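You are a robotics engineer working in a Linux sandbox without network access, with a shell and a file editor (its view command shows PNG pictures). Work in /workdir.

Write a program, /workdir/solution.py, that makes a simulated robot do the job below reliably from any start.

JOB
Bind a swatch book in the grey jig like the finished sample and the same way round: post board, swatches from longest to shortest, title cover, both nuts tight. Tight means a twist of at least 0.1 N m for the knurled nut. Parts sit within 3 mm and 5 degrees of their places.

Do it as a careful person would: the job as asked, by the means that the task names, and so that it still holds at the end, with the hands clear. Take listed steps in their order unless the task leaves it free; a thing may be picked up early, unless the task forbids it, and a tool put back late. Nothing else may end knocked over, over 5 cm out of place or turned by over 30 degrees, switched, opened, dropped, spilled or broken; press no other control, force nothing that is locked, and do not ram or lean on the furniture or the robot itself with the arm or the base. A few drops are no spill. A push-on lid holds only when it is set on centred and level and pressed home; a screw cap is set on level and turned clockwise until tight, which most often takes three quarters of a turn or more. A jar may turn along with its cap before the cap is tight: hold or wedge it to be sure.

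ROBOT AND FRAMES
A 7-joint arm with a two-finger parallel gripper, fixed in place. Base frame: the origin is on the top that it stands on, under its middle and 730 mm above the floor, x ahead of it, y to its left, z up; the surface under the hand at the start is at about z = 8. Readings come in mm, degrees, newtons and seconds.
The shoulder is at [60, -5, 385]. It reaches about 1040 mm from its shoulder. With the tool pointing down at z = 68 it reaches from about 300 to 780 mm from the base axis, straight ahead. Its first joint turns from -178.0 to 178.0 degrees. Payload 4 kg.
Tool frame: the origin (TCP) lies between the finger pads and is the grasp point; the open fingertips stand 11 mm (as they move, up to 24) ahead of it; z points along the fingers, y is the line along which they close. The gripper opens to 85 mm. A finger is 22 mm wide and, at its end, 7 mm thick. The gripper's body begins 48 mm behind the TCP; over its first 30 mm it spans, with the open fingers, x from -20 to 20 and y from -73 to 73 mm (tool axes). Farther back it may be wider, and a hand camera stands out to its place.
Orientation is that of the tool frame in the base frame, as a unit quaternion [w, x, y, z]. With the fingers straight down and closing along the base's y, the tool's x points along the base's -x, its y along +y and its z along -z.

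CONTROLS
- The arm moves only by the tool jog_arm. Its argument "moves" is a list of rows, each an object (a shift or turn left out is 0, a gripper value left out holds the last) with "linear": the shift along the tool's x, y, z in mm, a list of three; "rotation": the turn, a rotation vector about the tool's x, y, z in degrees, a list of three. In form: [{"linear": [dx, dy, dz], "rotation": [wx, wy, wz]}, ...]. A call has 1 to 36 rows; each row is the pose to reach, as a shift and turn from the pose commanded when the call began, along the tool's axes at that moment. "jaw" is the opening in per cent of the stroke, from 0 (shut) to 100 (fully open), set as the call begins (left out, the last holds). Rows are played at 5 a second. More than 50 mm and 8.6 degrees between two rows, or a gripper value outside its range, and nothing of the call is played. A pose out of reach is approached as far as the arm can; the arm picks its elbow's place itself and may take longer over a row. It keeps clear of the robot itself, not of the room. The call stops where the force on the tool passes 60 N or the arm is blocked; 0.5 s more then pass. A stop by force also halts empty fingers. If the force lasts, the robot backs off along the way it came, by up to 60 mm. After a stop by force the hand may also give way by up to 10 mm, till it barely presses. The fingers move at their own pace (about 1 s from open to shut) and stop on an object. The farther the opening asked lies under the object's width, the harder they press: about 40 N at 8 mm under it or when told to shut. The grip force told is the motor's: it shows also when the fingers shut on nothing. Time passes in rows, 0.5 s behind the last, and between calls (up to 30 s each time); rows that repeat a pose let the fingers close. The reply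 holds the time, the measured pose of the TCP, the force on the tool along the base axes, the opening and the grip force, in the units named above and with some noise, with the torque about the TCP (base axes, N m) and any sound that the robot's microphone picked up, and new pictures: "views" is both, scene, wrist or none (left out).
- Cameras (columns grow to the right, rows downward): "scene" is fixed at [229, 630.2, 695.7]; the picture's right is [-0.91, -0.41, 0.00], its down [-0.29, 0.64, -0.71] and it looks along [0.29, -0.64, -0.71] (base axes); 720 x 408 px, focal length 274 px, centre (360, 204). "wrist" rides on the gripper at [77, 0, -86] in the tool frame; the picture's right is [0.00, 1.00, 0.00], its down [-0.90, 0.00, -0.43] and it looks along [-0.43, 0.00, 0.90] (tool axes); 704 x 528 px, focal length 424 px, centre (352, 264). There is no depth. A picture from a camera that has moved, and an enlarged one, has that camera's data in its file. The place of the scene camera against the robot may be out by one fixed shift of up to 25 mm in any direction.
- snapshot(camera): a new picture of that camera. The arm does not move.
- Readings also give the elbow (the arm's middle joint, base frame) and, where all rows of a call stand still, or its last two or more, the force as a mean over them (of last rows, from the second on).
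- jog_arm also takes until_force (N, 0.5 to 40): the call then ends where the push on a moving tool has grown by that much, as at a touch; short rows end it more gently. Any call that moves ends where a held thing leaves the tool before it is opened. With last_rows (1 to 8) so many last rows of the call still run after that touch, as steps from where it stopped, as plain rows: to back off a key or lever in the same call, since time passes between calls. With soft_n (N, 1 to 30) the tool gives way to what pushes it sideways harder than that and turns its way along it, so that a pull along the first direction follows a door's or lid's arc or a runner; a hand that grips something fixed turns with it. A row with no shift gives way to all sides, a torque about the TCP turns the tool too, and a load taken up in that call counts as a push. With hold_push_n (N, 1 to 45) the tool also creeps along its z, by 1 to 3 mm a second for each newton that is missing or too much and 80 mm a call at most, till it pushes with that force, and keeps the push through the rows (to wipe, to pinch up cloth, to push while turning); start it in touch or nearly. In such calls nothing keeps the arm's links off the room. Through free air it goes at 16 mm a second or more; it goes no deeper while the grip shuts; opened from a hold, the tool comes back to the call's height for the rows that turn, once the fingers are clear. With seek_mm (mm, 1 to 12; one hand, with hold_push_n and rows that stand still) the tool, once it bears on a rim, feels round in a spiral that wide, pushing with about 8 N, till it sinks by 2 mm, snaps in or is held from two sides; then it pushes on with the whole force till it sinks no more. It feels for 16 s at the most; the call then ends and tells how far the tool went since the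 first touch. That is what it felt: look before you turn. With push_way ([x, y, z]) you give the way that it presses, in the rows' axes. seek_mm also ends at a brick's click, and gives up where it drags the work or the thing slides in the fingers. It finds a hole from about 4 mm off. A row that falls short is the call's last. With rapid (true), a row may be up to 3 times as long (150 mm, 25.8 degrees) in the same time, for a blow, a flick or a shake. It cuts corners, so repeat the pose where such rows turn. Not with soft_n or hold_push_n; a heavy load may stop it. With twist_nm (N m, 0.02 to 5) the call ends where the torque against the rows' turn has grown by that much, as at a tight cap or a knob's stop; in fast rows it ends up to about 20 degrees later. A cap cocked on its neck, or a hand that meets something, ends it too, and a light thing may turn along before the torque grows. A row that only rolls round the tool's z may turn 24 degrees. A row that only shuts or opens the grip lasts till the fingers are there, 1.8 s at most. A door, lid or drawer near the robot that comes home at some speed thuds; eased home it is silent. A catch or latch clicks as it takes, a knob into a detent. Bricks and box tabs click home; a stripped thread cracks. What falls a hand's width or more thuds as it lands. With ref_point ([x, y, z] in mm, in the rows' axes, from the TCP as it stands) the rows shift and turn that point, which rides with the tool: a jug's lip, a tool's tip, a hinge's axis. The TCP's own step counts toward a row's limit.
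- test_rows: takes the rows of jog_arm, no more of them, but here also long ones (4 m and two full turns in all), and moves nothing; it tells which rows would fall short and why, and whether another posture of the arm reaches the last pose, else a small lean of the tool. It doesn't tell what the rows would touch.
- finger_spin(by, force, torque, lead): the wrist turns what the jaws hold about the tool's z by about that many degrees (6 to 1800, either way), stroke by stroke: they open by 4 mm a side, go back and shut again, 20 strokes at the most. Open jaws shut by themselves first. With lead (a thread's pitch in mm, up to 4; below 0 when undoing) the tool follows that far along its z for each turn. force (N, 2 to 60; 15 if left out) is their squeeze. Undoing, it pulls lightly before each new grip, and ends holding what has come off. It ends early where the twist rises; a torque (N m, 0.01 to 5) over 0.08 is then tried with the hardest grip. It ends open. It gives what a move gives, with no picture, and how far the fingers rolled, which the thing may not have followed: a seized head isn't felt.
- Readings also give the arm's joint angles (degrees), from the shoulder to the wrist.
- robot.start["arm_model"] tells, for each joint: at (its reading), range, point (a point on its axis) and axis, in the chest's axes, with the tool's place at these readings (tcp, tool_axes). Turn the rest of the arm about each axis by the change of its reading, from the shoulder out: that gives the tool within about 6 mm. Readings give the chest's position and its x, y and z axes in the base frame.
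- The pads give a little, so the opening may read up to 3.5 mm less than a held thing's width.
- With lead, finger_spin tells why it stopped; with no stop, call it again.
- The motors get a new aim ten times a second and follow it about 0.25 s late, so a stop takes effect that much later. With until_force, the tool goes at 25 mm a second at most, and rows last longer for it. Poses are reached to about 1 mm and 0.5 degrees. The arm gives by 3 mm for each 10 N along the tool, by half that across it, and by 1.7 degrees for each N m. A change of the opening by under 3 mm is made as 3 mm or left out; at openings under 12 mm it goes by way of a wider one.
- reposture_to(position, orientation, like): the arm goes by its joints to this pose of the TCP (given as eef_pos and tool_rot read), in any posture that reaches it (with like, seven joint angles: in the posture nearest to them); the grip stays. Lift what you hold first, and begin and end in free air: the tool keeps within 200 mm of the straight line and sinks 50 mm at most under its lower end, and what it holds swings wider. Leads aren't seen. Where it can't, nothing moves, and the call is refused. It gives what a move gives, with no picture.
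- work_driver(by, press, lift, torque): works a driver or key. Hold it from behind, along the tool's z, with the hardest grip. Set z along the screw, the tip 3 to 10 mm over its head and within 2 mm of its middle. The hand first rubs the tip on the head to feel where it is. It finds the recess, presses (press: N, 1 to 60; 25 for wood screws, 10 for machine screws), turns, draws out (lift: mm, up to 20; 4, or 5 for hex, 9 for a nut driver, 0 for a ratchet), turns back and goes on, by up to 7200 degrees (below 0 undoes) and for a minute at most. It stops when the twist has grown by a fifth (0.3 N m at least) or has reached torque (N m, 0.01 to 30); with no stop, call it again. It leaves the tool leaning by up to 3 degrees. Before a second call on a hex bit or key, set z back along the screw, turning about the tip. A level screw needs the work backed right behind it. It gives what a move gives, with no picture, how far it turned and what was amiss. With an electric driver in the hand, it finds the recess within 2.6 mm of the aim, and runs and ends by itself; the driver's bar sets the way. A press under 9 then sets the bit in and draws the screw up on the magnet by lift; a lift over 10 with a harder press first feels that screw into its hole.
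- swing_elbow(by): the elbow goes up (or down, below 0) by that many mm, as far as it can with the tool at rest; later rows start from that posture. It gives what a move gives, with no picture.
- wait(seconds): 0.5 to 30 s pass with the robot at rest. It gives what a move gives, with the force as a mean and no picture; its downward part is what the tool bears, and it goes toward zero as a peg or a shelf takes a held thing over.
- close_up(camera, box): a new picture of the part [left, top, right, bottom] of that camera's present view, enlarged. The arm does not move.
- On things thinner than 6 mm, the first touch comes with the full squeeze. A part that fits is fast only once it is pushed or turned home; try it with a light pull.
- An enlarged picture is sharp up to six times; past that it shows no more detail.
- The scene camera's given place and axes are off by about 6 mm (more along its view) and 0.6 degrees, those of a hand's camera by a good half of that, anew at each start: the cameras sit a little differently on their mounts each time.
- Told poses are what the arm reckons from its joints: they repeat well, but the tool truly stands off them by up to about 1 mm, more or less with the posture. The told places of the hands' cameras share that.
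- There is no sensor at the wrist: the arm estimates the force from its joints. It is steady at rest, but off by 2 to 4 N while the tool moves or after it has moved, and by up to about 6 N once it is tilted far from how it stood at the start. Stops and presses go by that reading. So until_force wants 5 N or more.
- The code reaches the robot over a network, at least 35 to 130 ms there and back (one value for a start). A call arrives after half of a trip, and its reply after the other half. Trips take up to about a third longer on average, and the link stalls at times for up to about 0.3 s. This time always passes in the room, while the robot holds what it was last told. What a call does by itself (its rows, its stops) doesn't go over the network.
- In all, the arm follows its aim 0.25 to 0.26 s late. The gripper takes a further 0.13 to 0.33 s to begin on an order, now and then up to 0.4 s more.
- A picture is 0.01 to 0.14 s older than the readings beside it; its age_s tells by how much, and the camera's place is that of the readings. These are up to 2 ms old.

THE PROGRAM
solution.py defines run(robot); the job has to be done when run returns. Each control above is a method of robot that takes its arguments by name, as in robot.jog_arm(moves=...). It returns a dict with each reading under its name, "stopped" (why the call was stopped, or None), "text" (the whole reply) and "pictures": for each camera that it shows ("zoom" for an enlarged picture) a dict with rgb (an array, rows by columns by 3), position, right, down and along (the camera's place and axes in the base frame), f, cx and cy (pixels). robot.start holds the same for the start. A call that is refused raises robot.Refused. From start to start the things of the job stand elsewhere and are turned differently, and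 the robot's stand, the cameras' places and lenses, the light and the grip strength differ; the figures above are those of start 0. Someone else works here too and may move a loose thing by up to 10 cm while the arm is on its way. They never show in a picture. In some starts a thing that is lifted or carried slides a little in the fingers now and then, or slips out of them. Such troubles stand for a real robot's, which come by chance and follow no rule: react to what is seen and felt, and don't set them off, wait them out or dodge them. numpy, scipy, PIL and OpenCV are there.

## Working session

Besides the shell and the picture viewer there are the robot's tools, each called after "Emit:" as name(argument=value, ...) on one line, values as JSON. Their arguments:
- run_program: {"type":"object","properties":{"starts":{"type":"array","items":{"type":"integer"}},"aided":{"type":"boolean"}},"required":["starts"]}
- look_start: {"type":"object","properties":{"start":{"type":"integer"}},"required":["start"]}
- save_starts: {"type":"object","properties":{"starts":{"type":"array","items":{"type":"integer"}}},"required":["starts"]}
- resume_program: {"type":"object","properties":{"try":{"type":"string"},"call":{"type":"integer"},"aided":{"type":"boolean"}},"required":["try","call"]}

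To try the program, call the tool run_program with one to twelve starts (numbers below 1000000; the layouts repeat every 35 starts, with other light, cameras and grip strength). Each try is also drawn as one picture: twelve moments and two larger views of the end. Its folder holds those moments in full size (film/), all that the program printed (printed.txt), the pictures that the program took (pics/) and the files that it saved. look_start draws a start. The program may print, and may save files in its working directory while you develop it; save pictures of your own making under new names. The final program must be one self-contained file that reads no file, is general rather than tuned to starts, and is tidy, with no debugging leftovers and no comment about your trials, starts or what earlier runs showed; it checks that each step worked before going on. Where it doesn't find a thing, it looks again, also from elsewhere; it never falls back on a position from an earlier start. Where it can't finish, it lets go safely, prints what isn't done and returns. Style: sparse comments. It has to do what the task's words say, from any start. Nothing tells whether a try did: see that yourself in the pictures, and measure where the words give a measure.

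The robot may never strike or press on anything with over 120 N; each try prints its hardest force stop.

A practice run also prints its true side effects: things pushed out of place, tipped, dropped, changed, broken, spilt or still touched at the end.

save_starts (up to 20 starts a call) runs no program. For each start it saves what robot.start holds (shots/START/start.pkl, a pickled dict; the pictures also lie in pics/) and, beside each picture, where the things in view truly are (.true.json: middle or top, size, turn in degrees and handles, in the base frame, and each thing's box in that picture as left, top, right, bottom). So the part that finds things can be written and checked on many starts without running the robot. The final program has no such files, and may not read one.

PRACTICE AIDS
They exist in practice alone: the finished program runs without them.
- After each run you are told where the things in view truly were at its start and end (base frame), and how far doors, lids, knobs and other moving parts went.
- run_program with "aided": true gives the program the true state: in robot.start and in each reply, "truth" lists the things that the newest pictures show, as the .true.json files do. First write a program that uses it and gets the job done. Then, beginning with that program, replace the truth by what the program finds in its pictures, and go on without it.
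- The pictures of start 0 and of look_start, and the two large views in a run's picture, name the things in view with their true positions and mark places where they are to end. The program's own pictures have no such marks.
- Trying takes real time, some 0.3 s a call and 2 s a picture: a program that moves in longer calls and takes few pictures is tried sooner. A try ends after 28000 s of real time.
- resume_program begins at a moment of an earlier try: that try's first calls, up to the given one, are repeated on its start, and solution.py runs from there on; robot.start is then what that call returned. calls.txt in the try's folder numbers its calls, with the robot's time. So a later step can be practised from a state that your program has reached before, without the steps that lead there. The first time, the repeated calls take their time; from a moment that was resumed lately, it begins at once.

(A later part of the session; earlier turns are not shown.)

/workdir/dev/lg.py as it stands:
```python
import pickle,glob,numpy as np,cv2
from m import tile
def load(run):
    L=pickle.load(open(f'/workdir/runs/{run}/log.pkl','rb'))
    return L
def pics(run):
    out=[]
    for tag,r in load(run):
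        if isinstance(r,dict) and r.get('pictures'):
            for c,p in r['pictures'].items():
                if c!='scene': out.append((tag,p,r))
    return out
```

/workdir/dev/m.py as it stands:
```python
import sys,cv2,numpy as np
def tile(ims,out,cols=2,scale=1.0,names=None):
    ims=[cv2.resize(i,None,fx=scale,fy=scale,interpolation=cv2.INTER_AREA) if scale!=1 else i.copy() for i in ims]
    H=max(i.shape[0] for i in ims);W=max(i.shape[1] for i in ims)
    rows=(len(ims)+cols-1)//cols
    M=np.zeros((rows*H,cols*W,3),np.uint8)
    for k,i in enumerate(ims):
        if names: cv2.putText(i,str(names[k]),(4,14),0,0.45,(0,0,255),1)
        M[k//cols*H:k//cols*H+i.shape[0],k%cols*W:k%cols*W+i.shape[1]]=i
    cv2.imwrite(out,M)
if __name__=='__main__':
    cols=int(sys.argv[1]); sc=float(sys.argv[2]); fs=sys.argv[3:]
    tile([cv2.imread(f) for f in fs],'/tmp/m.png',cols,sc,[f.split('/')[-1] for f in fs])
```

```bash
cd /workdir && cat src/g_job.py
```

```text
# ---------------------------------------------------------------- the job

HOVER = 125.0
CARRY = 84.0
TRIES = 8
BLOCKED = 40.0
NUT_OPENING = 30.0
THREAD_START = POST_TOP - 2.6
TWIST = 0.25
TURNING_LEAN = 45.0
NUDGES = ((0, 0), (0, 0), (-1, 0), (0, 1), (0, -1), (1, 0))


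def nut_take(nut, yaw, pitch):
    """The tool's pose for taking a nut, with the fingers' lower corner just above what it lies on."""
    tilt, lean = np.radians((tilt_of(nut), pitch))
    depth = NUT_H / 2 * np.cos(tilt) + (NUT_R - 0.2) * np.sin(tilt)
    tip = nut[:3, 3] + turn("z", yaw) @ (5.5 * np.sin(lean) ** 3 * 2, 0, 2.5 + 10 * abs(np.sin(lean)) - depth)
    return backed(frame(tip, down(yaw, pitch)), tip_ahead(2 * NUT_R))


def lowest_finger(grip):
    """How far the fingers stay above the underside of the nut that they hold."""
    return apply(grip, [(x, 0, tip_ahead(2 * NUT_R)) for x in (-11, 11)])[:, 2].min() + NUT_H / 2


def fit_for_post(grip):
    return abs(lean_of(grip)) < 39 and lowest_finger(grip) > -1.0


class Job(Bench):
    def __init__(self, robot):
        super().__init__(robot)
        self.troubles = (Trouble, robot.Refused)
        self.tight = []
        self.way_back = None
        self.failed = []
        self.round = 0

    def tried(self, take):
        """The drawback of a grip that is like one that failed."""
        return sum(15 for T in self.failed if apart(T, take)[0] < 10 and apart(T, take)[1] < 35)

    def fail(self, take, reason):
        self.failed.append(take)
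        raise Trouble(reason)

    def lift(self, height):
        take = self.way_back = self.arm.aim
        self.arm.move(raised(take, 8), raised(take, max(CARRY - height, 30)), step=15)

    def let_go(self, opening):
        self.way_back = None
        self.arm.grip(opening)
        self.arm.move(raised(self.arm.aim, 15), step=8)

    # ------------------------------------------------------------ flat parts

    def plate_grips(self, name):
        """Grips, each with its drawback."""
        if name == BOARD:
            return [(frame((*PINS[1], 38), down(yaw, pitch)), 0.2 * abs(pitch))
                    for yaw in range(-180, 180, 15) for pitch in (0, -12, 12)]
        length = PLATES[name][0]
        tip = frame(-tip_ahead(WIDTH) * UP)
        return [(frame((HEAD - length / 2 + shift, 0, 5 * abs(np.sin(np.radians(pitch))) - 1), down(0, pitch)) @ tip,
                 0.1 * abs(pitch) + 0.05 * abs(shift) + 3 * (abs(shift) > 7))
                for shift in (0, 6, -6, 20, -20, 34, -34) for pitch in range(-40, 41, 4)]

    def choose_grip(self, name, view=None):
        """The best grip, and its drawback."""
        arm, pose = self.arm, self.plates[name]
        goal = raised(self.book, LEVEL[name])
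        solids = self.obstacles(pose[:3, 3], plate=name)
        hand = hand_points(30 if name == BOARD else 66)
        tips = grid(np.linspace(-11, 11, 5), [-39, -34, 34, 39], [tip_ahead(WIDTH)])
        options = []
        for grip, cost in self.plate_grips(name):
            take, put = pose @ grip, goal @ grip
            strain = arm.strain(take, backed(take, HOVER), put, raised(put, 60))
            cost += 8 * strain + 100 * (strain > 1) + 0.01 * (abs(arm.roll_of(take)) + abs(arm.roll_of(put)))
            options.append((cost + self.tried(take), grip))

        def surcharge(grip):
            cost = 4 * np.clip(2 - clearance(apply(pose @ grip, hand), solids), 0, 8)
            if name != BOARD:
                shallow = apply(pose @ raised(grip, PLATES[name][1] - 1.2), tips)
                cost += BLOCKED * (clearance(shallow, solids + [TABLE]) < -1.0)
                if view is not None and shallow[:, 2].min() < REST_TOP - 1:
                    cost += 30 * share([view], "wood", np.c_[shallow[:, :2], np.full(len(tips), REST_TOP)])
            return cost

        cost, grip = cheapest(options, surcharge)
        say("grip", name, show(grip), round(cost, 1))  #D
        return grip, cost

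    def drag_clear(self, name, view):
        """Draws a plate that cannot be gripped where it lies into the open, under the shut fingers."""
        arm, pose, (length, thickness) = self.arm, self.plates[name], PLATES[name]
        solids = self.obstacles(pose[:3, 3], plate=name)
        middle = apply(pose, (HEAD - length / 2, 0, thickness))
        face = apply(pose, grid(np.linspace(HEAD - length, HEAD, 15), np.linspace(-27, 27, 7), [thickness]))
        room = apply(levelled(pose, 0), grid(HEAD - length / 2 + np.linspace(-12, 12, 3), [-42, -32, 32, 42], [4]))
        downhill = pose[:3, 2] * (1, 1, 0) * np.sign(pose[2, 2])

        def drawback(shift):
            way = np.vstack([face + t * shift for t in (0.25, 0.5, 0.75, 1)])
            end = np.vstack([face * (1, 1, 0) + 2 * UP, room]) + shift
            return (10 * max(0, -clearance(way, solids)) + np.clip(10 - clearance(end, solids), 0, 25)
                    + 20 * share([view], "wood", room + shift, SHAPES[name].solids(pose))
                    + 0.05 * max(0, norm((middle + shift - self.centre)[:2]) - 180))

        shifts = [size * way for size in (25, 40, 60, 85) for way in ring(1.0, 16)]
        shift = cheapest([(0.06 * norm(s) - 25 * downhill @ unit(s), s) for s in shifts], drawback)[1]
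        options = []
        for along, across, roll, pitch in grid([0, -20, 20], [0, -9, 9, -18, 18], range(-90, 91, 30), [0, -15, 15, -30, 30]):
            spot = apply(pose, (HEAD - length / 2 + along, across, thickness))
            T = backed(frame(spot, down(arm.bearing(spot) + roll, pitch)), tip_ahead(0))
            strain = arm.strain(T, frame(shift) @ T, raised(T, 60))
            options.append((0.1 * norm(spot - middle) + 0.5 * spot[2] + 0.2 * abs(pitch) + 0.01 * abs(roll)
                            + 6 * strain + 100 * (strain > 1), T))
        hand = hand_points(0)
        T = cheapest(options, lambda T: 4 * np.clip(3 - clearance(apply(T, hand), solids), 0, 10))[1]
        say("drag", show(T), shift)  #D
        arm.move(raised(T, max(arm.aim[2, 3] - T[2, 3], 60)), opening=0, hold=4)
        arm.move(raised(T, 20))
        if arm.feel(raised(T, -12)):
            way = (T[:3, :3].T @ -UP).tolist()
            arm.play(arm.rows_to([frame(shift) @ arm.aim], 3.0), hold_push_n=8.0, push_way=way)
            arm.aim = arm.pose
            self.plates[name] = frame(shift) @ pose
        arm.move(raised(arm.aim, 30))
        self.locate_plate(name)

    def approach_plate(self, name):
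        """Looks at the plate from above till it lies where it was last seen; returns the grip to take."""
        arm, length = self.arm, PLATES[name][0]
        for _ in range(6):
            expected = self.plates[name]
            grip, cost = self.choose_grip(name)
            above = expected @ grip if cost < BLOCKED else frame(expected[:3, 3] + 20 * UP, down(heading(expected @ grip), 10))
            arm.rise(TRAVEL)
            view = arm.look(backed(above, HOVER), opening=66)
            fit = refit_plate(name, expected, view, ASKEW if name == BOARD else LYING, ASKEW, self.sample_solids())
            if fit.quality < GOOD:
                other = self.sight_plate(name, view, apply(expected, (HEAD - length / 2, 0, 0)), 130)
                fit = other if other and other.quality > fit.quality else fit
            if fit.quality < FAIR:
                self.locate_plate(name)
                continue
            say("hover", name, show(fit.pose), round(fit.quality, 2))  #D
            self.plates[name] = fit.pose
            grip, cost = self.choose_grip(name, view)
            if name != BOARD and (cost >= BLOCKED or len(self.failed) >= 2):
                self.failed = []
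                self.drag_clear(name, view)
            elif apart(fit.pose, expected)[0] < 6 and apart(fit.pose, expected)[1] < 5:
                return grip
        raise Trouble(f"the {name} cannot be reached")

    def pick_plate(self, name):
        """Takes a swatch by its long edges, or the board by its inner post; returns the grip."""
        arm, thickness = self.arm, PLATES[name][1]
        opening, width, gap = (30.0, 2 * POST_R, 38) if name == BOARD else (66.0, WIDTH, 14)
        grip = self.approach_plate(name)
        pose = self.plates[name]
        view = arm.look(backed(pose @ grip, 85), backed(pose @ grip, gap + 9), opening=opening)
        fit = refit_plate(name, pose, view, ASKEW if name == BOARD else LYING, ASKEW)
        say("close", name, show(fit.pose), round(fit.quality, 2))  #D
        if fit.quality < 0.3:
            raise Trouble(f"the {name} has moved")
        pose = self.plates[name] = fit.pose if tilt_of(fit.pose) > 1 else levelled(fit.pose, fit.pose[2, 3])
        # The fingertips move ahead as they shut, so the open ones feel that much deeper.
        reach = tip_ahead(width) - tip_ahead(opening)
        arm.move(backed(pose @ grip, gap))
        take = arm.trimmed(pose @ grip)
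        if arm.feel(backed(take, -reach), step=3.0):
            take = backed(arm.aim, reach + 0.2)
            if (inv(pose) @ take)[2, 3] - grip[2, 3] > (10 if name == BOARD else thickness - 0.8):
                self.fail(pose @ grip, f"something is in the way beside the {name}")
        arm.move(take, free=False)
        arm.grip(max(0.0, width - 5.5))
        if not arm.holds() or abs(arm.opening - width + 0.8) > 2.5:
            self.fail(pose @ grip, f"the fingers missed the {name}")
        grip = inv(pose) @ arm.pose
        self.lost = self.plates.pop(name)
        self.lift(pose[2, 3])
        return grip

    def held_plate(self, name, grip, view):
        """The grip as it is now."""
        firm = firmness(1.0, (1, 1, 2)) if name == BOARD else GRIPPED
        loose = firmness(5, 12) if name == BOARD else SLID
        fit = refit_plate(name, view.tool @ inv(grip), view, firm, loose)
        say("held", name, show(inv(fit.pose) @ view.tool), round(fit.quality, 2))  #D
        if not self.arm.holds() or fit.quality < 0.3:
            raise Trouble(f"the {name} is not properly in the fingers")
        return inv(fit.pose) @ view.tool

    def lay_board(self, grip):
        arm = self.arm
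        grip = self.held_plate(BOARD, grip, arm.look(raised(self.book, CARRY - JIG_TOP) @ grip, step=25))
        view = arm.look(raised(self.book, 18) @ grip, step=25)
        grip = self.held_plate(BOARD, grip, view)
        fit = fit_jig(self.jig, [view], SHAPES[BOARD].solids(view.tool @ inv(grip)), 1.5)
        say("jig", show(fit.pose), fit.score())  #D
        if fit.score() > 0.5 and apart(fit.pose, self.jig)[0] < 3:
            self.book = levelled(fit.pose, 0) @ BOARD_IN_JIG
        arm.move(arm.trimmed(raised(self.book, 10) @ grip), hold=1)
        arm.feel(arm.trimmed(raised(self.book, -1.5) @ grip), step=1.5)
        self.let_go(30)

    def bring_beside(self, name, grip):
        """Carries a plate round the book to its open side; returns the view from there."""
        x, y, _ = (inv(self.book) @ self.arm.aim @ inv(grip))[:3, 3]
        ends = np.clip(x, -195, PLATES[name][0] + 21)
        way = [(ends, 80)] * bool(y < 80 and ends != x) + [(-30, 80), (-30, 45)]
        poses = [self.book @ frame((*place, CARRY - JIG_TOP)) @ grip for place in way]
        return self.arm.look(*[T for T in poses[:-1] if self.arm.strain(T) < 1], poses[-1], step=30)

    def thread(self, name, grip):
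        arm = self.arm
        view = self.bring_beside(name, grip)
        grip = self.held_plate(name, grip, view)
        book = self.sight_posts(view, SHAPES[name].solids(view.tool @ inv(grip)))
        arm.move(raised(book, POST_TOP + 18) @ grip, step=20)
        for dx, dy in NUDGES:
            aim = book @ frame((dx, dy, 0))
            grip = self.held_plate(name, grip, arm.look(raised(aim, POST_TOP + 6) @ grip, step=15))
            arm.move(arm.trimmed(raised(aim, POST_TOP + 3) @ grip), hold=1)
            arm.feel(arm.trimmed(raised(aim, POST_TOP - 6) @ grip), step=1.5)
            view = arm.look(free=False)
            grip = self.held_plate(name, grip, view)
            heights = apply(inv(book) @ view.tool @ inv(grip), np.c_[PINS, (0, 0)])[:, 2]
            say("holes at", heights, show(inv(book) @ view.tool @ inv(grip)))  #D
            if heights.max() < POST_TOP - 3.2:
                break
            arm.move(raised(arm.aim, 10))
        else:
            raise Trouble(f"the {name} does not go onto the posts")
        self.way_back = None
        self.plates[name] = raised(book, LEVEL[name])
        for force in (6.0, 12.0):
            left = (arm.pose @ inv(grip))[2, 3] - JIG_TOP - LEVEL[name]
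            if left > 4 or force == 6:
                arm.feel(raised(arm.aim, -left - 0.5), force, step=2.5)
        say("left", (arm.pose @ inv(grip))[2, 3] - JIG_TOP - LEVEL[name])  #D
        self.let_go(66)

    def press(self, point, level):
        """Pushes on the book with shut fingers."""
        arm = self.arm
        arm.rise(110)
        T = self.book @ frame((*point, level + tip_ahead(0)), down(0))
        arm.move(frame((*T[:2, 3], arm.aim[2, 3]), T[:3, :3]), opening=0, hold=5)
        arm.move(raised(T, POST_TOP + 8 - level))
        arm.feel(raised(T, -2), 12.0)
        say("pressed", arm.pose[2, 3] - T[2, 3])  #D
        arm.rise(110)

    def seated(self, name):
        """Looks whether the plate lies in its place, and presses it home if it hangs."""
        goal = raised(self.book, LEVEL[name])
        length, thickness = PLATES[name]
        for again in (False, True, True):
            self.arm.rise(100)
            view = self.arm.look(goal @ frame((HEAD - length / 2, 0, 100), down(0, 8)), opening=STROKE)
            fit = refit_plate(name, goal, view, firmness(1.0, 0.5), ASKEW)
            step = offset(goal, fit.pose)
            say("seated", name, show(inv(goal) @ fit.pose), round(fit.quality, 2))  #D
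            if fit.quality > FAIR and norm(step[:2]) < 2.2 and step[2] < 1.6 and tilt_of(fit.pose) < 1.8:
                if name == BOARD:
                    self.book = levelled(fit.pose, JIG_TOP)
                return True
            if fit.quality < GOOD:
                fit = self.sight_plate(name, view, goal[:3, 3], 100) or fit
            if fit.quality > FAIR:
                self.plates[name] = fit.pose
                if not self.in_book(name):
                    return False
            elif again:
                self.plates.pop(name, None)
                return False
            self.press((-57, 0) if name == BOARD else (0, -13), LEVEL[name] + thickness)
        return False

    def in_book(self, name):
        pins = apply(inv(self.book) @ self.plates[name], np.c_[PINS, (0, 0)])
        return norm(pins[:, :2] - PINS, axis=1).max() < 3.5 and pins[:, 2].max() < (8 if name == BOARD else POST_TOP)

    def bind(self, name):
        if name not in self.plates:
            self.locate_plate(name)
        if name == BOARD:
            if not self.in_book(name) or self.round:
                self.lay_board(self.pick_plate(name))
        elif not self.in_book(name):
            self.thread(name, self.pick_plate(name))
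        if not self.seated(name):
            raise Trouble(f"the {name} does not lie in its place")
        self.plates.pop(name, None)
        self.bound.append(name)

    # ------------------------------------------------------------ nuts

    def choose_take(self, nut, view=None):
        arm, place = self.arm, nut[:3, 3]
        solids = self.obstacles(place, nut=nut)
        hand = hand_points(NUT_OPENING)
        tips = grid(np.linspace(-12, 12, 7), [-24, -20, -16, -13, 13, 16, 20, 24], [tip_ahead(NUT_OPENING) - 4])
        yaws = arm.bearing(place) + np.arange(-150, 151, 10)
        if tilt_of(nut) > 10:
            yaws = np.degrees(np.arctan2(nut[1, 2], nut[0, 2])) + np.array([0, 180])
        options = []
        for yaw, pitch in grid(yaws, range(-36, 37, 4)):
            take = nut_take(nut, yaw, pitch)
            strain = arm.strain(take, backed(take, 60), backed(take, HOVER - 15))
            options.append((6 * strain + 100 * (strain > 1) + 0.25 * abs(pitch) + 0.01 * abs(arm.roll_of(take))
                            + self.tried(take), take))

        def surcharge(take):
            cost = 3 * np.clip(4 - clearance(apply(take, hand), solids), 0, 12)
            return cost + (0 if view is None else 30 * share([view], "wood", apply(take, tips), [nut_solid(nut)]))

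        cost, take = cheapest(options, surcharge)
        say("nut take", show(take), round(cost, 1))  #D
        return take

    def pick_nut(self):
        """Takes a loose nut; returns the grip."""
        arm = self.arm
        for _ in range(5):
            if not self.nuts:
                self.locate_nut()
            expected = self.nuts[0]
            arm.rise(TRAVEL)
            view = arm.look(backed(self.choose_take(expected), HOVER - 15), opening=66)
            self.nuts.pop(0)
            fit = refit_nut(expected, view, firmness((5, 5, 0.5), 0.1), firmness(6, (15, 15, 0.1)))
            say("hover nut", show(fit.pose), round(fit.quality, 2))  #D
            if fit.quality > 0.55:
                self.note_nuts([fit.pose])
                return self.take_nut(self.choose_take(fit.pose, view))
            if not self.sight_nuts(view, expected[:3, 3], 130):
                self.lost = expected
                self.locate_nut()
        raise Trouble("the nut is not where it was seen")

    def take_nut(self, take):
        arm, nut = self.arm, self.nuts[0]
        above = backed(take, 60)
        arm.move(raised(above, max(arm.aim[2, 3] - above[2, 3], 0)), above, opening=NUT_OPENING + 6)
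        view = arm.look(backed(take, 28))
        fit = refit_nut(nut, view, firmness((5, 5, 0.4), (1, 1, 0.1)), firmness(6, (15, 15, 0.1)))
        say("close nut", show(fit.pose), round(fit.quality, 2))  #D
        if fit.quality < FAIR:
            raise Trouble("the nut has moved")
        nut = self.nuts[0] = fit.pose
        yaw = heading(take)
        if tilt_of(nut) > 10:
            yaw += wrap(2 * (np.degrees(np.arctan2(nut[1, 2], nut[0, 2])) - yaw)) / 2
        take = nut_take(nut, yaw, lean_of(take))
        arm.move(backed(take, 18), opening=NUT_OPENING, hold=2)
        if arm.feel(arm.trimmed(take), step=2.5):
            if arm.aim[2, 3] - take[2, 3] > 3:
                self.fail(take, "something is in the way beside the nut")
            arm.move(raised(arm.aim, 1))
        arm.grip(2 * NUT_R - 5.5)
        if not arm.holds() or abs(arm.opening - 19) > 2.5:
            self.fail(take, "the fingers missed the nut")
        # The nut's frame is set square to the fingers, with z up or else away from the camera.
        axis = turn("z", -yaw) @ nut[:3, 2]
        tipped = (np.degrees(np.arctan2(axis[0], axis[2])) + 135) % 180 - 135
        grip = inv(frame(nut[:3, 3], turn("z", yaw) @ turn("y", tipped))) @ arm.pose
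        self.lift(nut[2, 3] - NUT_H / 2)
        self.nuts.pop(0)
        return grip

    def held_nut(self, grip, view):
        fit = refit_nut(view.tool @ inv(grip), view, firmness((2, 0.3, 1.0), (0.1, 1.0, 0.1)),
                        firmness((8, 0.5, 6), (1, 20, 0.1)))
        say("held nut", show(inv(fit.pose) @ view.tool), round(fit.quality, 2))  #D
        if not self.arm.holds() or fit.quality < 0.35:
            raise Trouble("the nut is not properly in the fingers")
        return inv(fit.pose) @ view.tool

    def best_yaw(self, place, *tools):
        """The frame at that place, turned so that the tool poses given in it are easy and clear."""
        solids = self.obstacles(place) + [TABLE]
        hand = np.vstack([apply(T, hand_points(NUT_OPENING)) for T in tools])
        options = []
        for yaw in range(-180, 180, 15):
            spot = flat(*place, yaw_of(self.book) + yaw)
            strain = self.arm.strain(*[raised(spot @ T, by) for T in tools for by in (0, 40)])
            options.append((6 * strain + 100 * (strain > 1) + 0.01 * abs(self.arm.roll_of(spot @ tools[0])), spot))
        high = hand[hand[:, 2] > 8]
        cost, spot = cheapest(options, lambda spot: 3 * np.clip(6 - clearance(apply(spot, high), solids), 0, 30))
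        say("yaw", show(spot), round(cost, 1))  #D
        return spot

    def put_nut(self, grip):
        """Sets the nut down on the cover, flat or on its side; returns the frame of that spot and the quarter turns."""
        arm = self.arm
        quarters = int(round(-lean_of(grip) / 90)) % 4
        rest = frame((NUT_R if quarters % 2 else NUT_H / 2) * UP, turn("y", -90 * quarters))
        leans = [nut_take(rest, 0, lean) for lean in (TURNING_LEAN, -TURNING_LEAN)]
        spot = self.best_yaw(apply(self.book, (0, 13, BOOK_TOP)), rest @ grip, *leans[:2 * bool(quarters)])
        arm.rise(arm.aim[2, 3] + CARRY + 8 - (arm.aim @ inv(grip))[2, 3])
        arm.move(raised(spot @ rest, CARRY - spot[2, 3]) @ grip, step=25, swing=6)
        arm.move(raised(spot @ rest, 16) @ grip, step=15)
        arm.feel(raised(spot @ rest, -1.5) @ grip)
        self.nuts.insert(0, spot @ rest)
        self.let_go(NUT_OPENING + 4)
        arm.move(backed(arm.aim, 35))
        return yaw_of(spot), quarters

    def regrip_nut(self, grip):
        """Takes the nut anew, such that it comes a quarter turn nearer to upright."""
        yaw, quarters = self.put_nut(grip)
        lean = (0, TURNING_LEAN, TURNING_LEAN, -TURNING_LEAN)[quarters]
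        wanted = lean - 90 * quarters
        grip = self.take_nut(nut_take(self.nuts[0], yaw, lean))
        return grip if abs(wrap(lean_of(grip) - wanted)) < 90 else frame(rotation=turn("y", 180)) @ grip

    def set_nut(self, k, grip):
        """Lowers the nut onto the post; returns the grip, and the nut's pose if the thread has caught it."""
        arm = self.arm
        post = self.best_yaw(apply(self.book, (*PINS[k], THREAD_START + NUT_H / 2)), grip)
        tip = POST_TOP - THREAD_START
        view = arm.look(raised(post, CARRY - JIG_TOP - THREAD_START) @ grip, step=25)
        grip = self.held_nut(grip, view)
        book = self.sight_posts(view, [nut_solid(view.tool @ inv(grip))] + self.screwed_solids())
        post[:2, 3] = apply(book, (*PINS[k], 0))[:2]
        for dx, dy in NUDGES:
            aim = frame((dx, dy, 0)) @ post
            grip = self.held_nut(grip, arm.look(raised(aim, tip + 5) @ grip, step=15))
            if not fit_for_post(grip):
                return grip, None
            arm.move(arm.trimmed(raised(aim, tip + 2) @ grip), hold=1)
            # A nut that the thread has caught would lift the book with it.
            way_back, self.way_back = self.way_back, None
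            arm.feel(arm.trimmed(raised(aim, -4.5) @ grip), step=1.2)
            view = arm.look(free=False)
            grip = self.held_nut(grip, view)
            nut = view.tool @ inv(grip)
            say("nut at", show(inv(post) @ nut))  #D
            if -2.4 < nut[2, 3] - post[2, 3] < tip - 0.9:
                return grip, nut
            arm.move(raised(arm.aim, 14), step=5)
            self.way_back = way_back
            if nut[2, 3] < post[2, 3]:
                # It slid down the post: the thread only starts from the nut's other face.
                return frame(rotation=turn("y", 180)) @ grip, None
        raise Trouble("the nut does not go onto the post")

    def start_nut(self, k):
        grip = self.pick_nut()
        for _ in range(9):
            if fit_for_post(grip):
                grip, nut = self.set_nut(k, grip)
                if nut is not None:
                    self.let_go(NUT_OPENING + 4)
                    return nut
            grip = self.regrip_nut(grip)
        raise Trouble("the thread does not take the nut")

    def sight_screwed(self, k):
        """The pose of the nut on this post, or None if there is none."""
        seat = self.book @ frame((*PINS[k], BOOK_TOP + NUT_H / 2))
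        self.arm.rise(105)
        views = [self.arm.look(seat @ frame((x, 0, 62), down(0)), opening=60) for x in (-45, 0)]
        fit = max((NutFit(raised(seat, z), views, firmness((2, 2, 3), 0.3), 1.0) for z in (0, 2, 4, 6)),
                  key=lambda fit: fit.score("rim"))
        say("screwed", show(inv(seat) @ fit.pose), round(fit.score("rim"), 2))  #D
        return fit.pose if fit.score("rim") > FAIR and norm((fit.pose - seat)[:2, 3]) < 3 else None

    def gap_under(self, nut):
        return nut[2, 3] - NUT_H / 2 - JIG_TOP - BOOK_TOP

    def reach_for(self, nut, roll=0.0):
        arm = self.arm
        T = nut_take(levelled(nut, nut[2, 3] - min(self.gap_under(nut), 0)), arm.bearing(nut[:3, 3]) + roll, 0)
        arm.rise(T[2, 3] + 22)
        arm.move(raised(T, 22), opening=NUT_OPENING + 4, hold=2)
        arm.move(raised(T, 14))
        if arm.feel(arm.trimmed(T)) and arm.aim[2, 3] > T[2, 3] + 3:
            raise Trouble("something is in the way beside the post")

    def run_down(self, nut):
        """Spins the nut until it resists; tells whether it did."""
        self.reach_for(nut)
        for _ in range(2 + int(max(self.gap_under(nut), 0) / 2)):
            self.arm.spin(1800, TWIST)
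            if self.arm.reply["stopped"]:
                return True
        return False

    def take_off(self, nut):
        self.reach_for(nut)
        for _ in range(5):
            self.arm.spin(-1800, 1.0)
            if self.arm.holds():
                self.arm.move(raised(self.arm.aim, 16), step=5)
                self.put_nut(nut_take(np.eye(4), 0, 0))
                return

    def screw_on(self, k):
        nut = self.sight_screwed(k) if self.round else None
        resists = self.run_down(self.start_nut(k) if nut is None else nut)
        self.let_go(NUT_OPENING + 4)
        nut = self.sight_screwed(k)
        if nut is None:
            raise Trouble("the nut is not on the post")
        if not resists or self.gap_under(nut) > 2.2:
            if self.round:
                self.take_off(nut)
            raise Trouble("the nut does not screw down")
        self.screwed[k] = nut

    def snug(self, k):
        """Twists with the hardest grip until the pads slide over the knurling."""
        arm = self.arm
        self.reach_for(self.screwed[k], -20)
        arm.grip(0)
        if not arm.holds():
            raise Trouble("the fingers missed the nut")
        arm.move(arm.aim @ flat(0, 0, 0, 50), free=False, swing=3)
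        self.let_go(NUT_OPENING + 4)
        self.tight.append(k)

    # ------------------------------------------------------------ the whole

    def recover(self):
        """Puts back what the hand holds, and brings the hand up."""
        arm = self.arm
        arm.aim = arm.pose
        if arm.holds() and self.way_back is not None:
            arm.rise(self.way_back[2, 3] + 70)
            arm.move(raised(self.way_back, arm.aim[2, 3] - self.way_back[2, 3]), raised(self.way_back, 30), step=25)
            arm.feel(self.way_back)
        self.lost = arm.pose
        if arm.holds():
            self.let_go(min(STROKE, arm.opening + 12))
        self.way_back = None
        arm.move(backed(arm.aim, 20), step=10)
        arm.rise(TRAVEL)

    def attempt(self, step, *arguments):
        self.failed = []
        for self.round in range(TRIES):
            try:
                return step(*arguments)
            except self.troubles as trouble:
                reason = trouble
                say("TROUBLE", arguments, trouble)  #D
            for _ in range(3):
                try:
                    self.recover()
                    break
                except self.troubles:
                    continue
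        raise Trouble(reason)

    def work(self):
        self.attempt(self.survey)
        for name in PLATES:
            self.attempt(self.bind, name)
        for step in (self.screw_on, self.snug):
            for k in (0, 1):
                self.attempt(step, k)
        self.arm.move(raised(self.arm.aim, 100))


def run(robot):
    job = Job(robot)
    try:
        job.work()
        print("The swatch book is bound and both nuts are tight.")
    except job.troubles as trouble:
        left = [name for name in PLATES if name not in job.bound] + ["nut"] * (2 - len(job.tight))
        print(f"Stopped because {trouble}. Not done: {', '.join(left)}.")
```

```bash
cd /workdir && cat build.py dev/ed.py dev/faults.py dev/ev.sh dev/lib.py; ls dev runs; diff -r src src_v2 | head -20; nproc; free -g
```

```text
import glob,sys,re
src=''.join(open(f).read() for f in sorted(glob.glob('/workdir/src/*.py')))
if 'final' in sys.argv:
    src=''.join(l for l in src.splitlines(True) if not l.rstrip().endswith('#D'))
else:
    for f in sys.argv[1:]: src+='\n'+open(f).read()
    src+='\n'+open('/workdir/dev/debug.py').read()
compile(src,'solution.py','exec')
open('/workdir/solution.py','w').write(src.rstrip()+'\n')
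print(len(src.splitlines()),'lines')
def sub(f,a,b,n=1):
    f='/workdir/src/'+f; s=open(f).read(); assert s.count(a)>=1,(f,a)
    assert n==0 or s.count(a)==n,(f,a,s.count(a)); open(f,'w').write(s.replace(a,b))
def span(f,a,b,new):
    f='/workdir/src/'+f; s=open(f).read(); i=s.index(a); j=s.index(b,i) if b else len(s); open(f,'w').write(s[:i]+new+s[j:])
# practice only: opens the fingers on the way, to exercise the recoveries
FAULT = dict(plate=0.5, nut=0.8, per_part=1, per_nut=2, far=420)
class Faulty:
    def __init__(s, robot):
        s._r = robot; s.start = robot.start; s.Refused = robot.Refused; s.last = robot.start; s.jaw = 100; s.left = None; s.was = False
        s.rng = np.random.default_rng(int(robot.start['pictures']['wrist']['rgb'].astype(np.int64).sum()) + FAULT.get('seed', 0)); s.done = {}; s.job = None
    def __getattr__(s, name):
        f = getattr(s._r, name)
        def call(**kw):
            s.last = f(**kw); return s.last
        return call
    def jog_arm(s, **kw):
        job = JOBS[-1] if JOBS else None
        holding = job is not None and job.way_back is not None and s.last['gripper_force'] > 4 and s.last['width'] > 3
        if holding and not s.was:
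            nut = len(job.bound) == len(PLATES); key = (len(job.bound), len(job.screwed))
            s.left = None
            if s.done.get(key, 0) < FAULT['per_nut' if nut else 'per_part'] and s.rng.random() < FAULT['nut' if nut else 'plate']:
                s.left = s.rng.uniform(25, FAULT['far']); s.key = key
        s.was = holding
        s.jaw = kw.get('jaw', s.jaw)
        if holding and s.left is not None and 'until_force' not in kw:
            Ts = [np.eye(4)] + [nudged(np.eye(4), np.r_[m['linear'], np.radians(m['rotation'])]) for m in kw['moves']]
            for k in range(1, len(Ts)):
                s.left -= apart(Ts[k - 1], Ts[k])[0]
                if s.left < 0:
                    s.left = None; s.done[s.key] = s.done.get(s.key, 0) + 1
                    rows = lambda A, Bs: [{'linear': offset(A, B)[:3].tolist(), 'rotation': np.degrees(offset(A, B)[3:]).tolist()} for B in Bs]
                    j = max(0, k - 2)
                    if j: s._r.jog_arm(moves=rows(Ts[0], Ts[1:j + 1]))
                    s._r.jog_arm(moves=rows(Ts[j], Ts[j + 1:k + 2]), jaw=min(100, (s.last['width'] + 6) / 0.852))
                    r = dict(s._r.jog_arm(moves=rows(Ts[0], [Ts[0]] * 3), jaw=s.jaw))
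                    r['stopped'] = 'INJECTED the held thing left the tool'; s.last = r
                    return r
        s.last = s._r.jog_arm(**kw); return s.last
JOBS = []
_Job = Job
class Job(_Job):
    def __init__(s, robot):
        super().__init__(Faulty(robot)); JOBS.append(s)
#!/bin/bash
# ev.sh run from to : compact event view between call numbers
awk -v a=$2 -v b=$3 '/^[0-9]+ /{n=$1} n>=a && n<=b' /workdir/runs/$1/log.txt | grep -v "^    plate\|^    nut\|^    jig\|^    sample\|TEXT stopped\|TRUTH ('\(slat\|second\|finished\)" | sed -e "s/jog_arm {'moves': /{/; s/ M \[[^]]*\]//; s/'views': 'wrist'/V/; s/; the commanded pose.*//; s/the force on the tool changed by as much as was asked/force/; s/ q \[[^]]*\]//; s/ t [0-9.]* / /; s/'until_force'/uf/; s/'jaw'/jaw/; s/^ *TRUTH/  T/; s/\.0\([],)]\)/\1/g; s/  */ /g; s/, 'push_way[^]]*\]//" | grep -v "${4:-XXXX}" | cut -c1-150
import glob,sys,pickle,json,time,os
for f in sorted(glob.glob('/workdir/src/*.py')): exec(compile(open(f).read(),f,'exec'))
from lg import *
np.set_printoptions(suppress=True,linewidth=170,precision=2)
TOLD=frame((76.9,0,-85.9),np.array([[0,1,0],[-.9025,0,-.4307],[-.4307,0,.9025]]).T)
LN={int(v[0]):k for k,v in PLATES.items()}
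def truth_poses(T):
    out={};nuts=[]
    for t in T:
        if 'size' not in t: continue
        L=int(t['size'][0]); c=t['centre']
        if t['name'] in('paper swatch','title cover','post board'): out[LN[L]]=flat(c[0],c[1],8,t['yaw']+180)@frame((L/2-47,0,0))
        if t['name']=='knurled nut': nuts.append(np.array(c[:2]))
        if t['name']=='finished sample': out['sample']=flat(c[0],c[1],25,t['yaw']+180)@frame((40,0,0))
    return out,nuts
def draw(v,items,scale=1):
    im=cv2.resize(v.rgb[:,:,::-1].astype(np.uint8),None,fx=scale,fy=scale,interpolation=cv2.INTER_CUBIC)
    for sh,T in items:
        p,_,w,_=sh.seen_from(apply(inv(T),v.eye),v.focal); P=apply(T,p); ok=v.shows(P)
        for u in (v.project(P)[ok]+.5)*scale-.5: cv2.circle(im,(int(round(u[0]*16)),int(round(u[1]*16))),10,(0,255,0),-1,cv2.LINE_AA,4)
    cs,_=cv2.findContours((v.room>0).astype(np.uint8),cv2.RETR_LIST,cv2.CHAIN_APPROX_SIMPLE)
    cv2.drawContours(im,[c*scale for c in cs],-1,(0,255,255),1)
    return im
def show(T): return np.r_[T[:3,3],Rotation.from_matrix(T[:3,:3]).as_euler('xyz',degrees=True)]

NOTES=[]
def note(*a): NOTES.append(a)
def flush(pre='   '):
    for a in NOTES: print(pre,*a)
    NOTES.clear()
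import re
def load_run(run):
    P=dict(pickle.load(open(f'/workdir/runs/{run}/pics.pkl','rb')))
    log=open(f'/workdir/runs/{run}/log.txt').read()
    def dec(n):
        p=dict(P[n]['pictures']['wrist']); p['rgb']=cv2.imdecode(p['rgb'],1); return p
    def tool(n):
        w,x,y,z=P[n]['tool_rot']; return frame(P[n]['eef_pos'],Rotation.from_quat([x,y,z,w]).as_matrix())
    ns=sorted(P)[:6]; M=[inv(tool(n))@camera_frame(P[n]['pictures']['wrist']) for n in ns]
    cam=Camera(nudged(M[0],np.median([offset(M[0],T) for T in M],0)))
    m=re.search(r'## cal \[(.*?)\]',log); c=np.array(m.group(1).split(),float)
    cam.correction=frame(c[:3],Rotation.from_euler('xyz',c[3:],degrees=True).as_matrix()); cam.calibrated=True
    view=lambda n: View(dec(n),P[n]['width'],cam)
    m=re.search(r'## jig \[(.*?)\] sample \[(.*?)\]',log)
    pose=lambda s:(lambda c: frame(c[:3],Rotation.from_euler('xyz',c[3:],degrees=True).as_matrix()))(np.array(s.split(),float))
    return P,view,pose(m.group(1)),pose(m.group(2)),log
dev:
base0.py
cal4.npz
cal_007_start0.pkl
cal_007_start14.pkl
cal_007_start16.pkl
cal_007_start25.pkl
cal_007_start3.pkl
cal_007_start8.pkl
cal_008_start4.pkl
col.py
cor_007_start0.pkl
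cor_007_start14.pkl
cor_007_start16.pkl
cor_007_start25.pkl
cor_007_start3.pkl
cor_007_start8.pkl
cor_008_start4.pkl
crop.py
debug.py
ed.py
ev.sh
exp1.py
exp2.py
exp3.py
faults.py
geo0.py
geo1.py
geo2.py
lg.py
lib.py
lv.sh
m.py
pv.py
t_bias.py
t_cal.py
t_col.py
t_find.py
t_jig.py
t_jig2.py
t_tip.py
t_v2.py

runs:
002_start1
005_start4
006_start4
007_start0
007_start14
007_start16
007_start25
007_start3
007_start8
008_start4
009_start10
010_start10
011_start10
012_start0
012_start14
012_start16
012_start3
013_start16
014_start1
014_start10
014_start11
014_start12
014_start13
014_start2
014_start4
014_start5
014_start6
014_start7
014_start8
014_start9
015_start1
015_start10
015_start16
015_start4
016_start15
016_start17
016_start18
016_start19
016_start20
016_start21
016_start22
016_start23
diff -r src/d_find.py src_v2/d_find.py
160d159
<     best, pose = 0.55, None
162,167c161,165
<         if best < GOOD:
<             fit = refit_jig(JigFit(flat(x, y, 0, yaw), views, solids, 3.0).pose, views, solids)
<             note("jig", show(fit.pose), round(_, 3), round(fit.score("plate"), 2), round(fit.score("stop"), 2))  #D
<             if fit.quality > best and fit.count("stop") > 100:
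<                 best, pose = fit.quality, fit.pose
<     return pose
---
>         fit = refit_jig(JigFit(flat(x, y, 0, yaw), views, solids, 3.0).pose, views, solids)
>         note("jig", show(fit.pose), round(_, 3), round(fit.score("plate"), 2), round(fit.score("stop"), 2))  #D
>         if fit.quality > 0.68 and fit.count("stop") > 100:
>             return fit.pose
>     return None
219,233d216
< UPRIGHT = firmness((6, 6, 0.6), 0.1)
< ON_SIDE = firmness((0.6, 6, 6), (12, 0.1, 0.1))
< LEANING = firmness(6, (15, 15, 0.1))
2
               total        used        free      shared  buff/cache   available
Mem:               3           0           2           0           0           3
Swap:              0           0           0
```

```bash
cd /workdir && for d in runs/016_*; do echo $d; grep "TROUBLE\|## drag\|FAULT\|drop" $d/log.txt | cut -c1-150; tail -n 8 $d/printed.txt | cut -c1-300; done
```

```text
runs/016_start15
## TROUBLE ('purple swatch',) the arm stopped: INJECTED the held thing left the tool
## TROUBLE ('purple swatch',) the arm stopped: stopped in row 5: the held thing left the tool; the commanded pose is now the measured one
## TROUBLE ('blue swatch',) the arm stopped: stopped in row 6: the held thing left the tool; the commanded pose is now the measured one
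## TROUBLE ('blue swatch',) the arm stopped: stopped in row 6: the held thing left the tool; the commanded pose is now the measured one
## TROUBLE ('orange swatch',) the arm stopped: INJECTED the held thing left the tool
## TROUBLE ('orange swatch',) the fingers missed the orange swatch
## TROUBLE ('pink swatch',) the arm stopped: INJECTED the held thing left the tool
## TROUBLE ('red swatch',) the arm stopped: stopped in row 10: the held thing left the tool; the commanded pose is now the measured one
## TROUBLE ('red swatch',) something is in the way beside the red swatch
## TROUBLE ('red swatch',) something is in the way beside the red swatch
## drag [ 551.16 -104.87   30.55  180.      0.    -11.61] [-78.53  32.53   0.  ]
## drag [499.44 -75.95  29.58 180.     0.    -9.33] [-23.1   -9.57   0.  ]
## drag [492.22 -78.62  29.34 180.     0.    -9.82] [-25.   0.   0.]
## drag [474.38 -78.27  29.32 180.     0.   -10.19] [23.1  -9.57  0.  ]
## TROUBLE ('red swatch',) the arm stopped: stopped in row 5: the held thing left the tool; the commanded pose is now the measured one
## TROUBLE ('red swatch',) something is in the way beside the red swatch
## TROUBLE ('red swatch',) something is in the way beside the red swatch
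## drag [474.02 -76.28  30.57 180.     0.    -9.93] [23.1  -9.57  0.  ]
## TROUBLE ('red swatch',) something is in the way beside the red swatch
## TROUBLE ('red swatch',) something is in the way beside the red swatch
Stopped because something is in the way beside the red swatch. Not done: red swatch, title cover, nut, nut.
runs/016_start17
## TROUBLE ('orange swatch',) the arm stopped: INJECTED the held thing left the tool
## TROUBLE ('pink swatch',) the arm stopped: INJECTED the held thing left the tool
## TROUBLE ('red swatch',) the arm stopped: INJECTED the held thing left the tool
## TROUBLE (0,) the arm stopped: INJECTED the held thing left the tool
## TROUBLE (1,) the arm stopped: INJECTED the held thing left the tool
## TROUBLE (1,) the fingers missed the nut
## TROUBLE (1,) the arm stopped: stopped in row 1: the held thing left the tool; the commanded pose is now the measured one
## TROUBLE (1,) the fingers missed the nut
## TROUBLE (1,) the arm stopped: INJECTED the held thing left the tool
## TROUBLE (1,) the nut has moved
## TROUBLE (1,) something is in the way beside the nut
## TROUBLE (1,) something is in the way beside the nut
Stopped because something is in the way beside the nut. Not done: nut, nut.
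runs/016_start18
## TROUBLE ('blue swatch',) the arm stopped: INJECTED the held thing left the tool
## TROUBLE ('blue swatch',) the arm stopped: stopped in row 6: the held thing left the tool; the commanded pose is now the measured one
## TROUBLE ('yellow swatch',) the arm stopped: INJECTED the held thing left the tool
## TROUBLE ('orange swatch',) the arm stopped: INJECTED the held thing left the tool
## TROUBLE ('orange swatch',) the arm stopped: stopped in row 1: the held thing left the tool; the commanded pose is now the measured one
## TROUBLE ('pink swatch',) the arm stopped: INJECTED the held thing left the tool
## TROUBLE ('red swatch',) the arm stopped: INJECTED the held thing left the tool
## TROUBLE ('title cover',) the arm stopped: INJECTED the held thing left the tool
## TROUBLE ('title cover',) something is in the way beside the title cover
The swatch book is bound and both nuts are tight.
runs/016_start19
## TROUBLE ('green swatch',) the arm stopped: INJECTED the held thing left the tool
## TROUBLE ('orange swatch',) the arm stopped: INJECTED the held thing left the tool
## TROUBLE ('orange swatch',) something is in the way beside the orange swatch
## drag [476.35 196.35  33.07 180.     0.    25.87] [42.43 42.43  0.  ]
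## TROUBLE ('pink swatch',) the pink swatch does not lie in its place
## TROUBLE ('pink swatch',) the pink swatch does not lie in its place
## TROUBLE ('pink swatch',) the pink swatch does not lie in its place
## TROUBLE ('pink swatch',) the pink swatch does not lie in its place
## TROUBLE ('pink swatch',) the pink swatch does not lie in its place
## TROUBLE ('pink swatch',) the pink swatch does not lie in its place
The swatch book is bound and both nuts are tight.
runs/016_start20
## TROUBLE ('purple swatch',) the arm stopped: stopped in row 6: the held thing left the tool; the commanded pose is now the measured one
## TROUBLE ('purple swatch',) the arm stopped: INJECTED the held thing left the tool
## TROUBLE ('blue swatch',) the arm stopped: INJECTED the held thing left the tool
## TROUBLE ('orange swatch',) the arm stopped: INJECTED the held thing left the tool
## TROUBLE ('pink swatch',) the arm stopped: stopped in row 13: the held thing left the tool; the commanded pose is now the measured one
## drag [481.   145.44  33.34 180.     0.    19.6 ] [ 0. 40.  0.]
## TROUBLE ('red swatch',) the arm stopped: INJECTED the held thing left the tool
## TROUBLE (0,) the arm stopped: INJECTED the held thing left the tool
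## TROUBLE (0,) the arm stopped: INJECTED the held thing left the tool
## TROUBLE (1,) something is in the way beside the nut
## TROUBLE (1,) the nut has moved
## TROUBLE (1,) the fingers missed the nut
## TROUBLE (1,) the fingers missed the nut
## TROUBLE (1,) something is in the way beside the nut
## TROUBLE (1,) the nut has moved
## TROUBLE (1,) something is in the way beside the nut
## TROUBLE (1,) the nut has moved
Stopped because the nut has moved. Not done: nut, nut.
runs/016_start21
## TROUBLE ('post board',) the post board does not lie in its place
## TROUBLE ('post board',) the post board does not lie in its place
## TROUBLE ('post board',) the arm stopped: INJECTED the held thing left the tool
## TROUBLE ('post board',) the post board does not lie in its place
## TROUBLE ('post board',) the post board does not lie in its place
## TROUBLE ('post board',) the post board does not lie in its place
## TROUBLE ('post board',) the post board does not lie in its place
## TROUBLE ('post board',) the post board does not lie in its place
Stopped because the post board does not lie in its place. Not done: post board, purple swatch, blue swatch, green swatch, yellow swatch, orange swatch, pink swatch, red swatch, title cover, nut, nut.
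runs/016_start22
## TROUBLE ('purple swatch',) the arm stopped: stopped in row 6: the held thing left the tool; the commanded pose is now the measured one
## TROUBLE ('purple swatch',) the arm stopped: INJECTED the held thing left the tool
## TROUBLE ('purple swatch',) the fingers missed the purple swatch
## TROUBLE ('purple swatch',) something is in the way beside the purple swatch
## drag [486.62 216.73  28.39 180.     0.    27.5 ] [-17.68  17.68   0.  ]
## TROUBLE ('blue swatch',) the arm stopped: INJECTED the held thing left the tool
## TROUBLE ('green swatch',) the arm stopped: INJECTED the held thing left the tool
## TROUBLE ('yellow swatch',) the arm stopped: INJECTED the held thing left the tool
## TROUBLE ('pink swatch',) the arm stopped: INJECTED the held thing left the tool
## TROUBLE ('title cover',) the arm stopped: stopped in row 4: the held thing left the tool; the commanded pose is now the measured one
The swatch book is bound and both nuts are tight.
runs/016_start23
## TROUBLE ('purple swatch',) the arm stopped: INJECTED the held thing left the tool
## TROUBLE ('red swatch',) the arm stopped: INJECTED the held thing left the tool
## TROUBLE (0,) the arm stopped: INJECTED the held thing left the tool
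## TROUBLE (0,) the arm stopped: INJECTED the held thing left the tool
The swatch book is bound and both nuts are tight.
```

View /workdir/start0/pics/000_wrist.png

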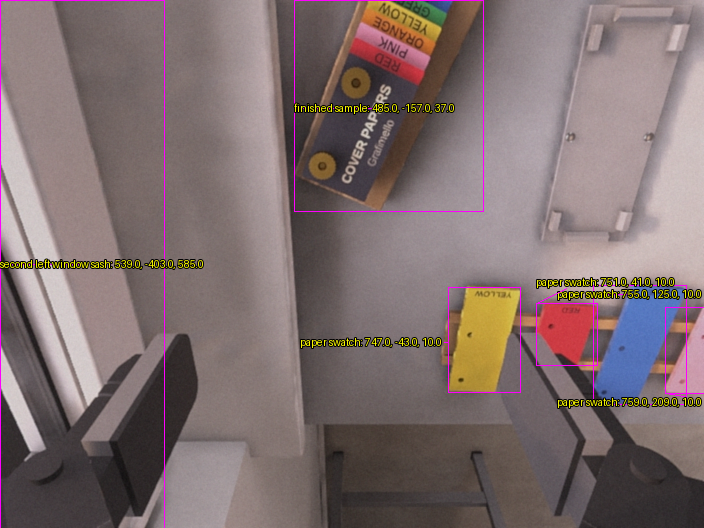

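```bash
cd /workdir && cat dev/debug.py; ls runs/016_start17 runs/016_start17/pics | head -30; cat dev/pv.py dev/crop.py
```

```text
import time as _time, pickle as _pickle
np.set_printoptions(suppress=True, linewidth=200, precision=2)
_OUT = open("log.txt", "w"); _PICS = []; _T0 = _time.time(); _N = [0]
def show(T): return None if T is None else np.r_[T[:3, 3], Rotation.from_matrix(T[:3, :3]).as_euler('xyz', degrees=True)]
def note(*a): print("   ", *a, file=_OUT, flush=True)
def say(*a): print("##", *a, file=_OUT, flush=True)
def keep(tag, obj): _PICS.append((tag, obj))
class Proxy:
    def __init__(s, robot): s._r = robot; s.start = robot.start; s.Refused = robot.Refused
    def __getattr__(s, name):
        f = getattr(s._r, name)
        def call(**kw):
            r = f(**kw); _N[0] += 1
            opt = {k: (len(v) if k == 'moves' else (round(v, 1) if isinstance(v, float) else v)) for k, v in kw.items() if k not in ('position', 'orientation', 'like')}
            if 'eef_pos' in r:
                print(_N[0], name, opt, 't', r['t'], r['eef_pos'], 'F', r['force'], 'M', r['ft_torque'], 'w', r['width'], r['gripper_force'], 'q', [round(q) for q in r['joint angles']], r['stopped'] or '', file=_OUT, flush=True)
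                known = ('t', 'eef_pos', 'tool_rot', 'force', 'mean force', 'ft_torque', 'width', 'gripper_force', 'joint angles', 'elbow', 'chest position', 'chest axes', "joints allow a turn about the tool's z of")
                extra = [l for l in r['text'].splitlines() if l.split(':')[0] not in known]
                if extra: print('      TEXT', ' | '.join(extra)[:600], file=_OUT, flush=True)
            else: print(_N[0], name, opt, r['text'][:600], file=_OUT, flush=True)
            if r.get('pictures'):
                q = dict(r); q['pictures'] = {c: {k: (cv2.imencode('.png', v)[1] if k == 'rgb' else v) for k, v in p.items()} for c, p in r['pictures'].items()}
                _PICS.append((_N[0], q))
                for t in r.get('truth', []) if isinstance(r.get('truth'), list) else []:
                    key = (t['name'], tuple(t.get('size', ()))); val = (t['centre'], t.get('yaw'), t.get('tilt'), t.get('foot_top_z'))
                    if val not in _SEEN.setdefault(key, []):
                        _SEEN[key] = _SEEN[key][-1 if 'nut' in key[0] else 99:] + [val]; print('      TRUTH', key, val, file=_OUT, flush=True)
            return r
        return call
_SEEN = {}
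_run = run
def run(robot):
    import traceback
    try: _run(Proxy(robot))
    except BaseException:
        traceback.print_exc(file=_OUT); print(traceback.format_exc()[-600:])
    finally:
        say('real', round(_time.time() - _T0)); _pickle.dump(_PICS, open('pics.pkl', 'wb'))
runs/016_start17:
calls.txt
film
film.png
log.txt
pics
pics.pkl
printed.txt
solution.py

runs/016_start17/pics:
000_scene.json
000_scene.png
000_wrist.json
000_wrist.png
009_wrist.json
009_wrist.png
010_wrist.json
010_wrist.png
012_wrist.json
012_wrist.png
013_wrist.json
013_wrist.png
015_wrist.json
015_wrist.png
016_wrist.json
016_wrist.png
020_wrist.json
020_wrist.png
021_wrist.json
import sys,pickle,cv2,numpy as np
sys.path.insert(0,'/workdir/dev')
from m import tile
# pv.py cols scale run:call ...
cols,sc=int(sys.argv[1]),float(sys.argv[2]); ims=[];C={}
for a in sys.argv[3:]:
    run,n=a.split(':')
    if run not in C: C[run]=dict(pickle.load(open(f'/workdir/runs/{run}/pics.pkl','rb')))
    for k in n.split(','): ims.append((f'{run}:{k}',cv2.imdecode(C[run][int(k)]['pictures']['wrist']['rgb'],1)[:,:,::-1].copy()))
tile([i for _,i in ims],'/tmp/m.png',cols,sc,[n for n,_ in ims])
from lib import *
from m import tile
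# crop.py half scale cols run:calls:x,y,z ...
h,sc,cols=int(sys.argv[1]),float(sys.argv[2]),int(sys.argv[3]); ims=[];lab=[]
for a in sys.argv[4:]:
    run,ns,p=a.split(':'); P,view,jig,sample,log=load_run(run); p=np.array(p.split(','),float)
    ns=[n for n in sorted(P) if int(ns.split('-')[0])<=n<=int(ns.split('-')[-1])]
    for n in ns:
        v=view(n)
        if not v.shows(p[None])[0]: continue
        u=v.project(p); ims.append(cv2.getRectSubPix(v.rgb.astype(np.uint8),(2*h,2*h),tuple(map(float,u)))[:,:,::-1].copy()); lab.append(f'{n} d{norm(v.eye-p):.0f}')
ims=[cv2.resize(i,None,fx=sc,fy=sc,interpolation=cv2.INTER_CUBIC) for i in ims]
tile(ims[:cols*4],'/tmp/m.png',cols,1,lab)
```

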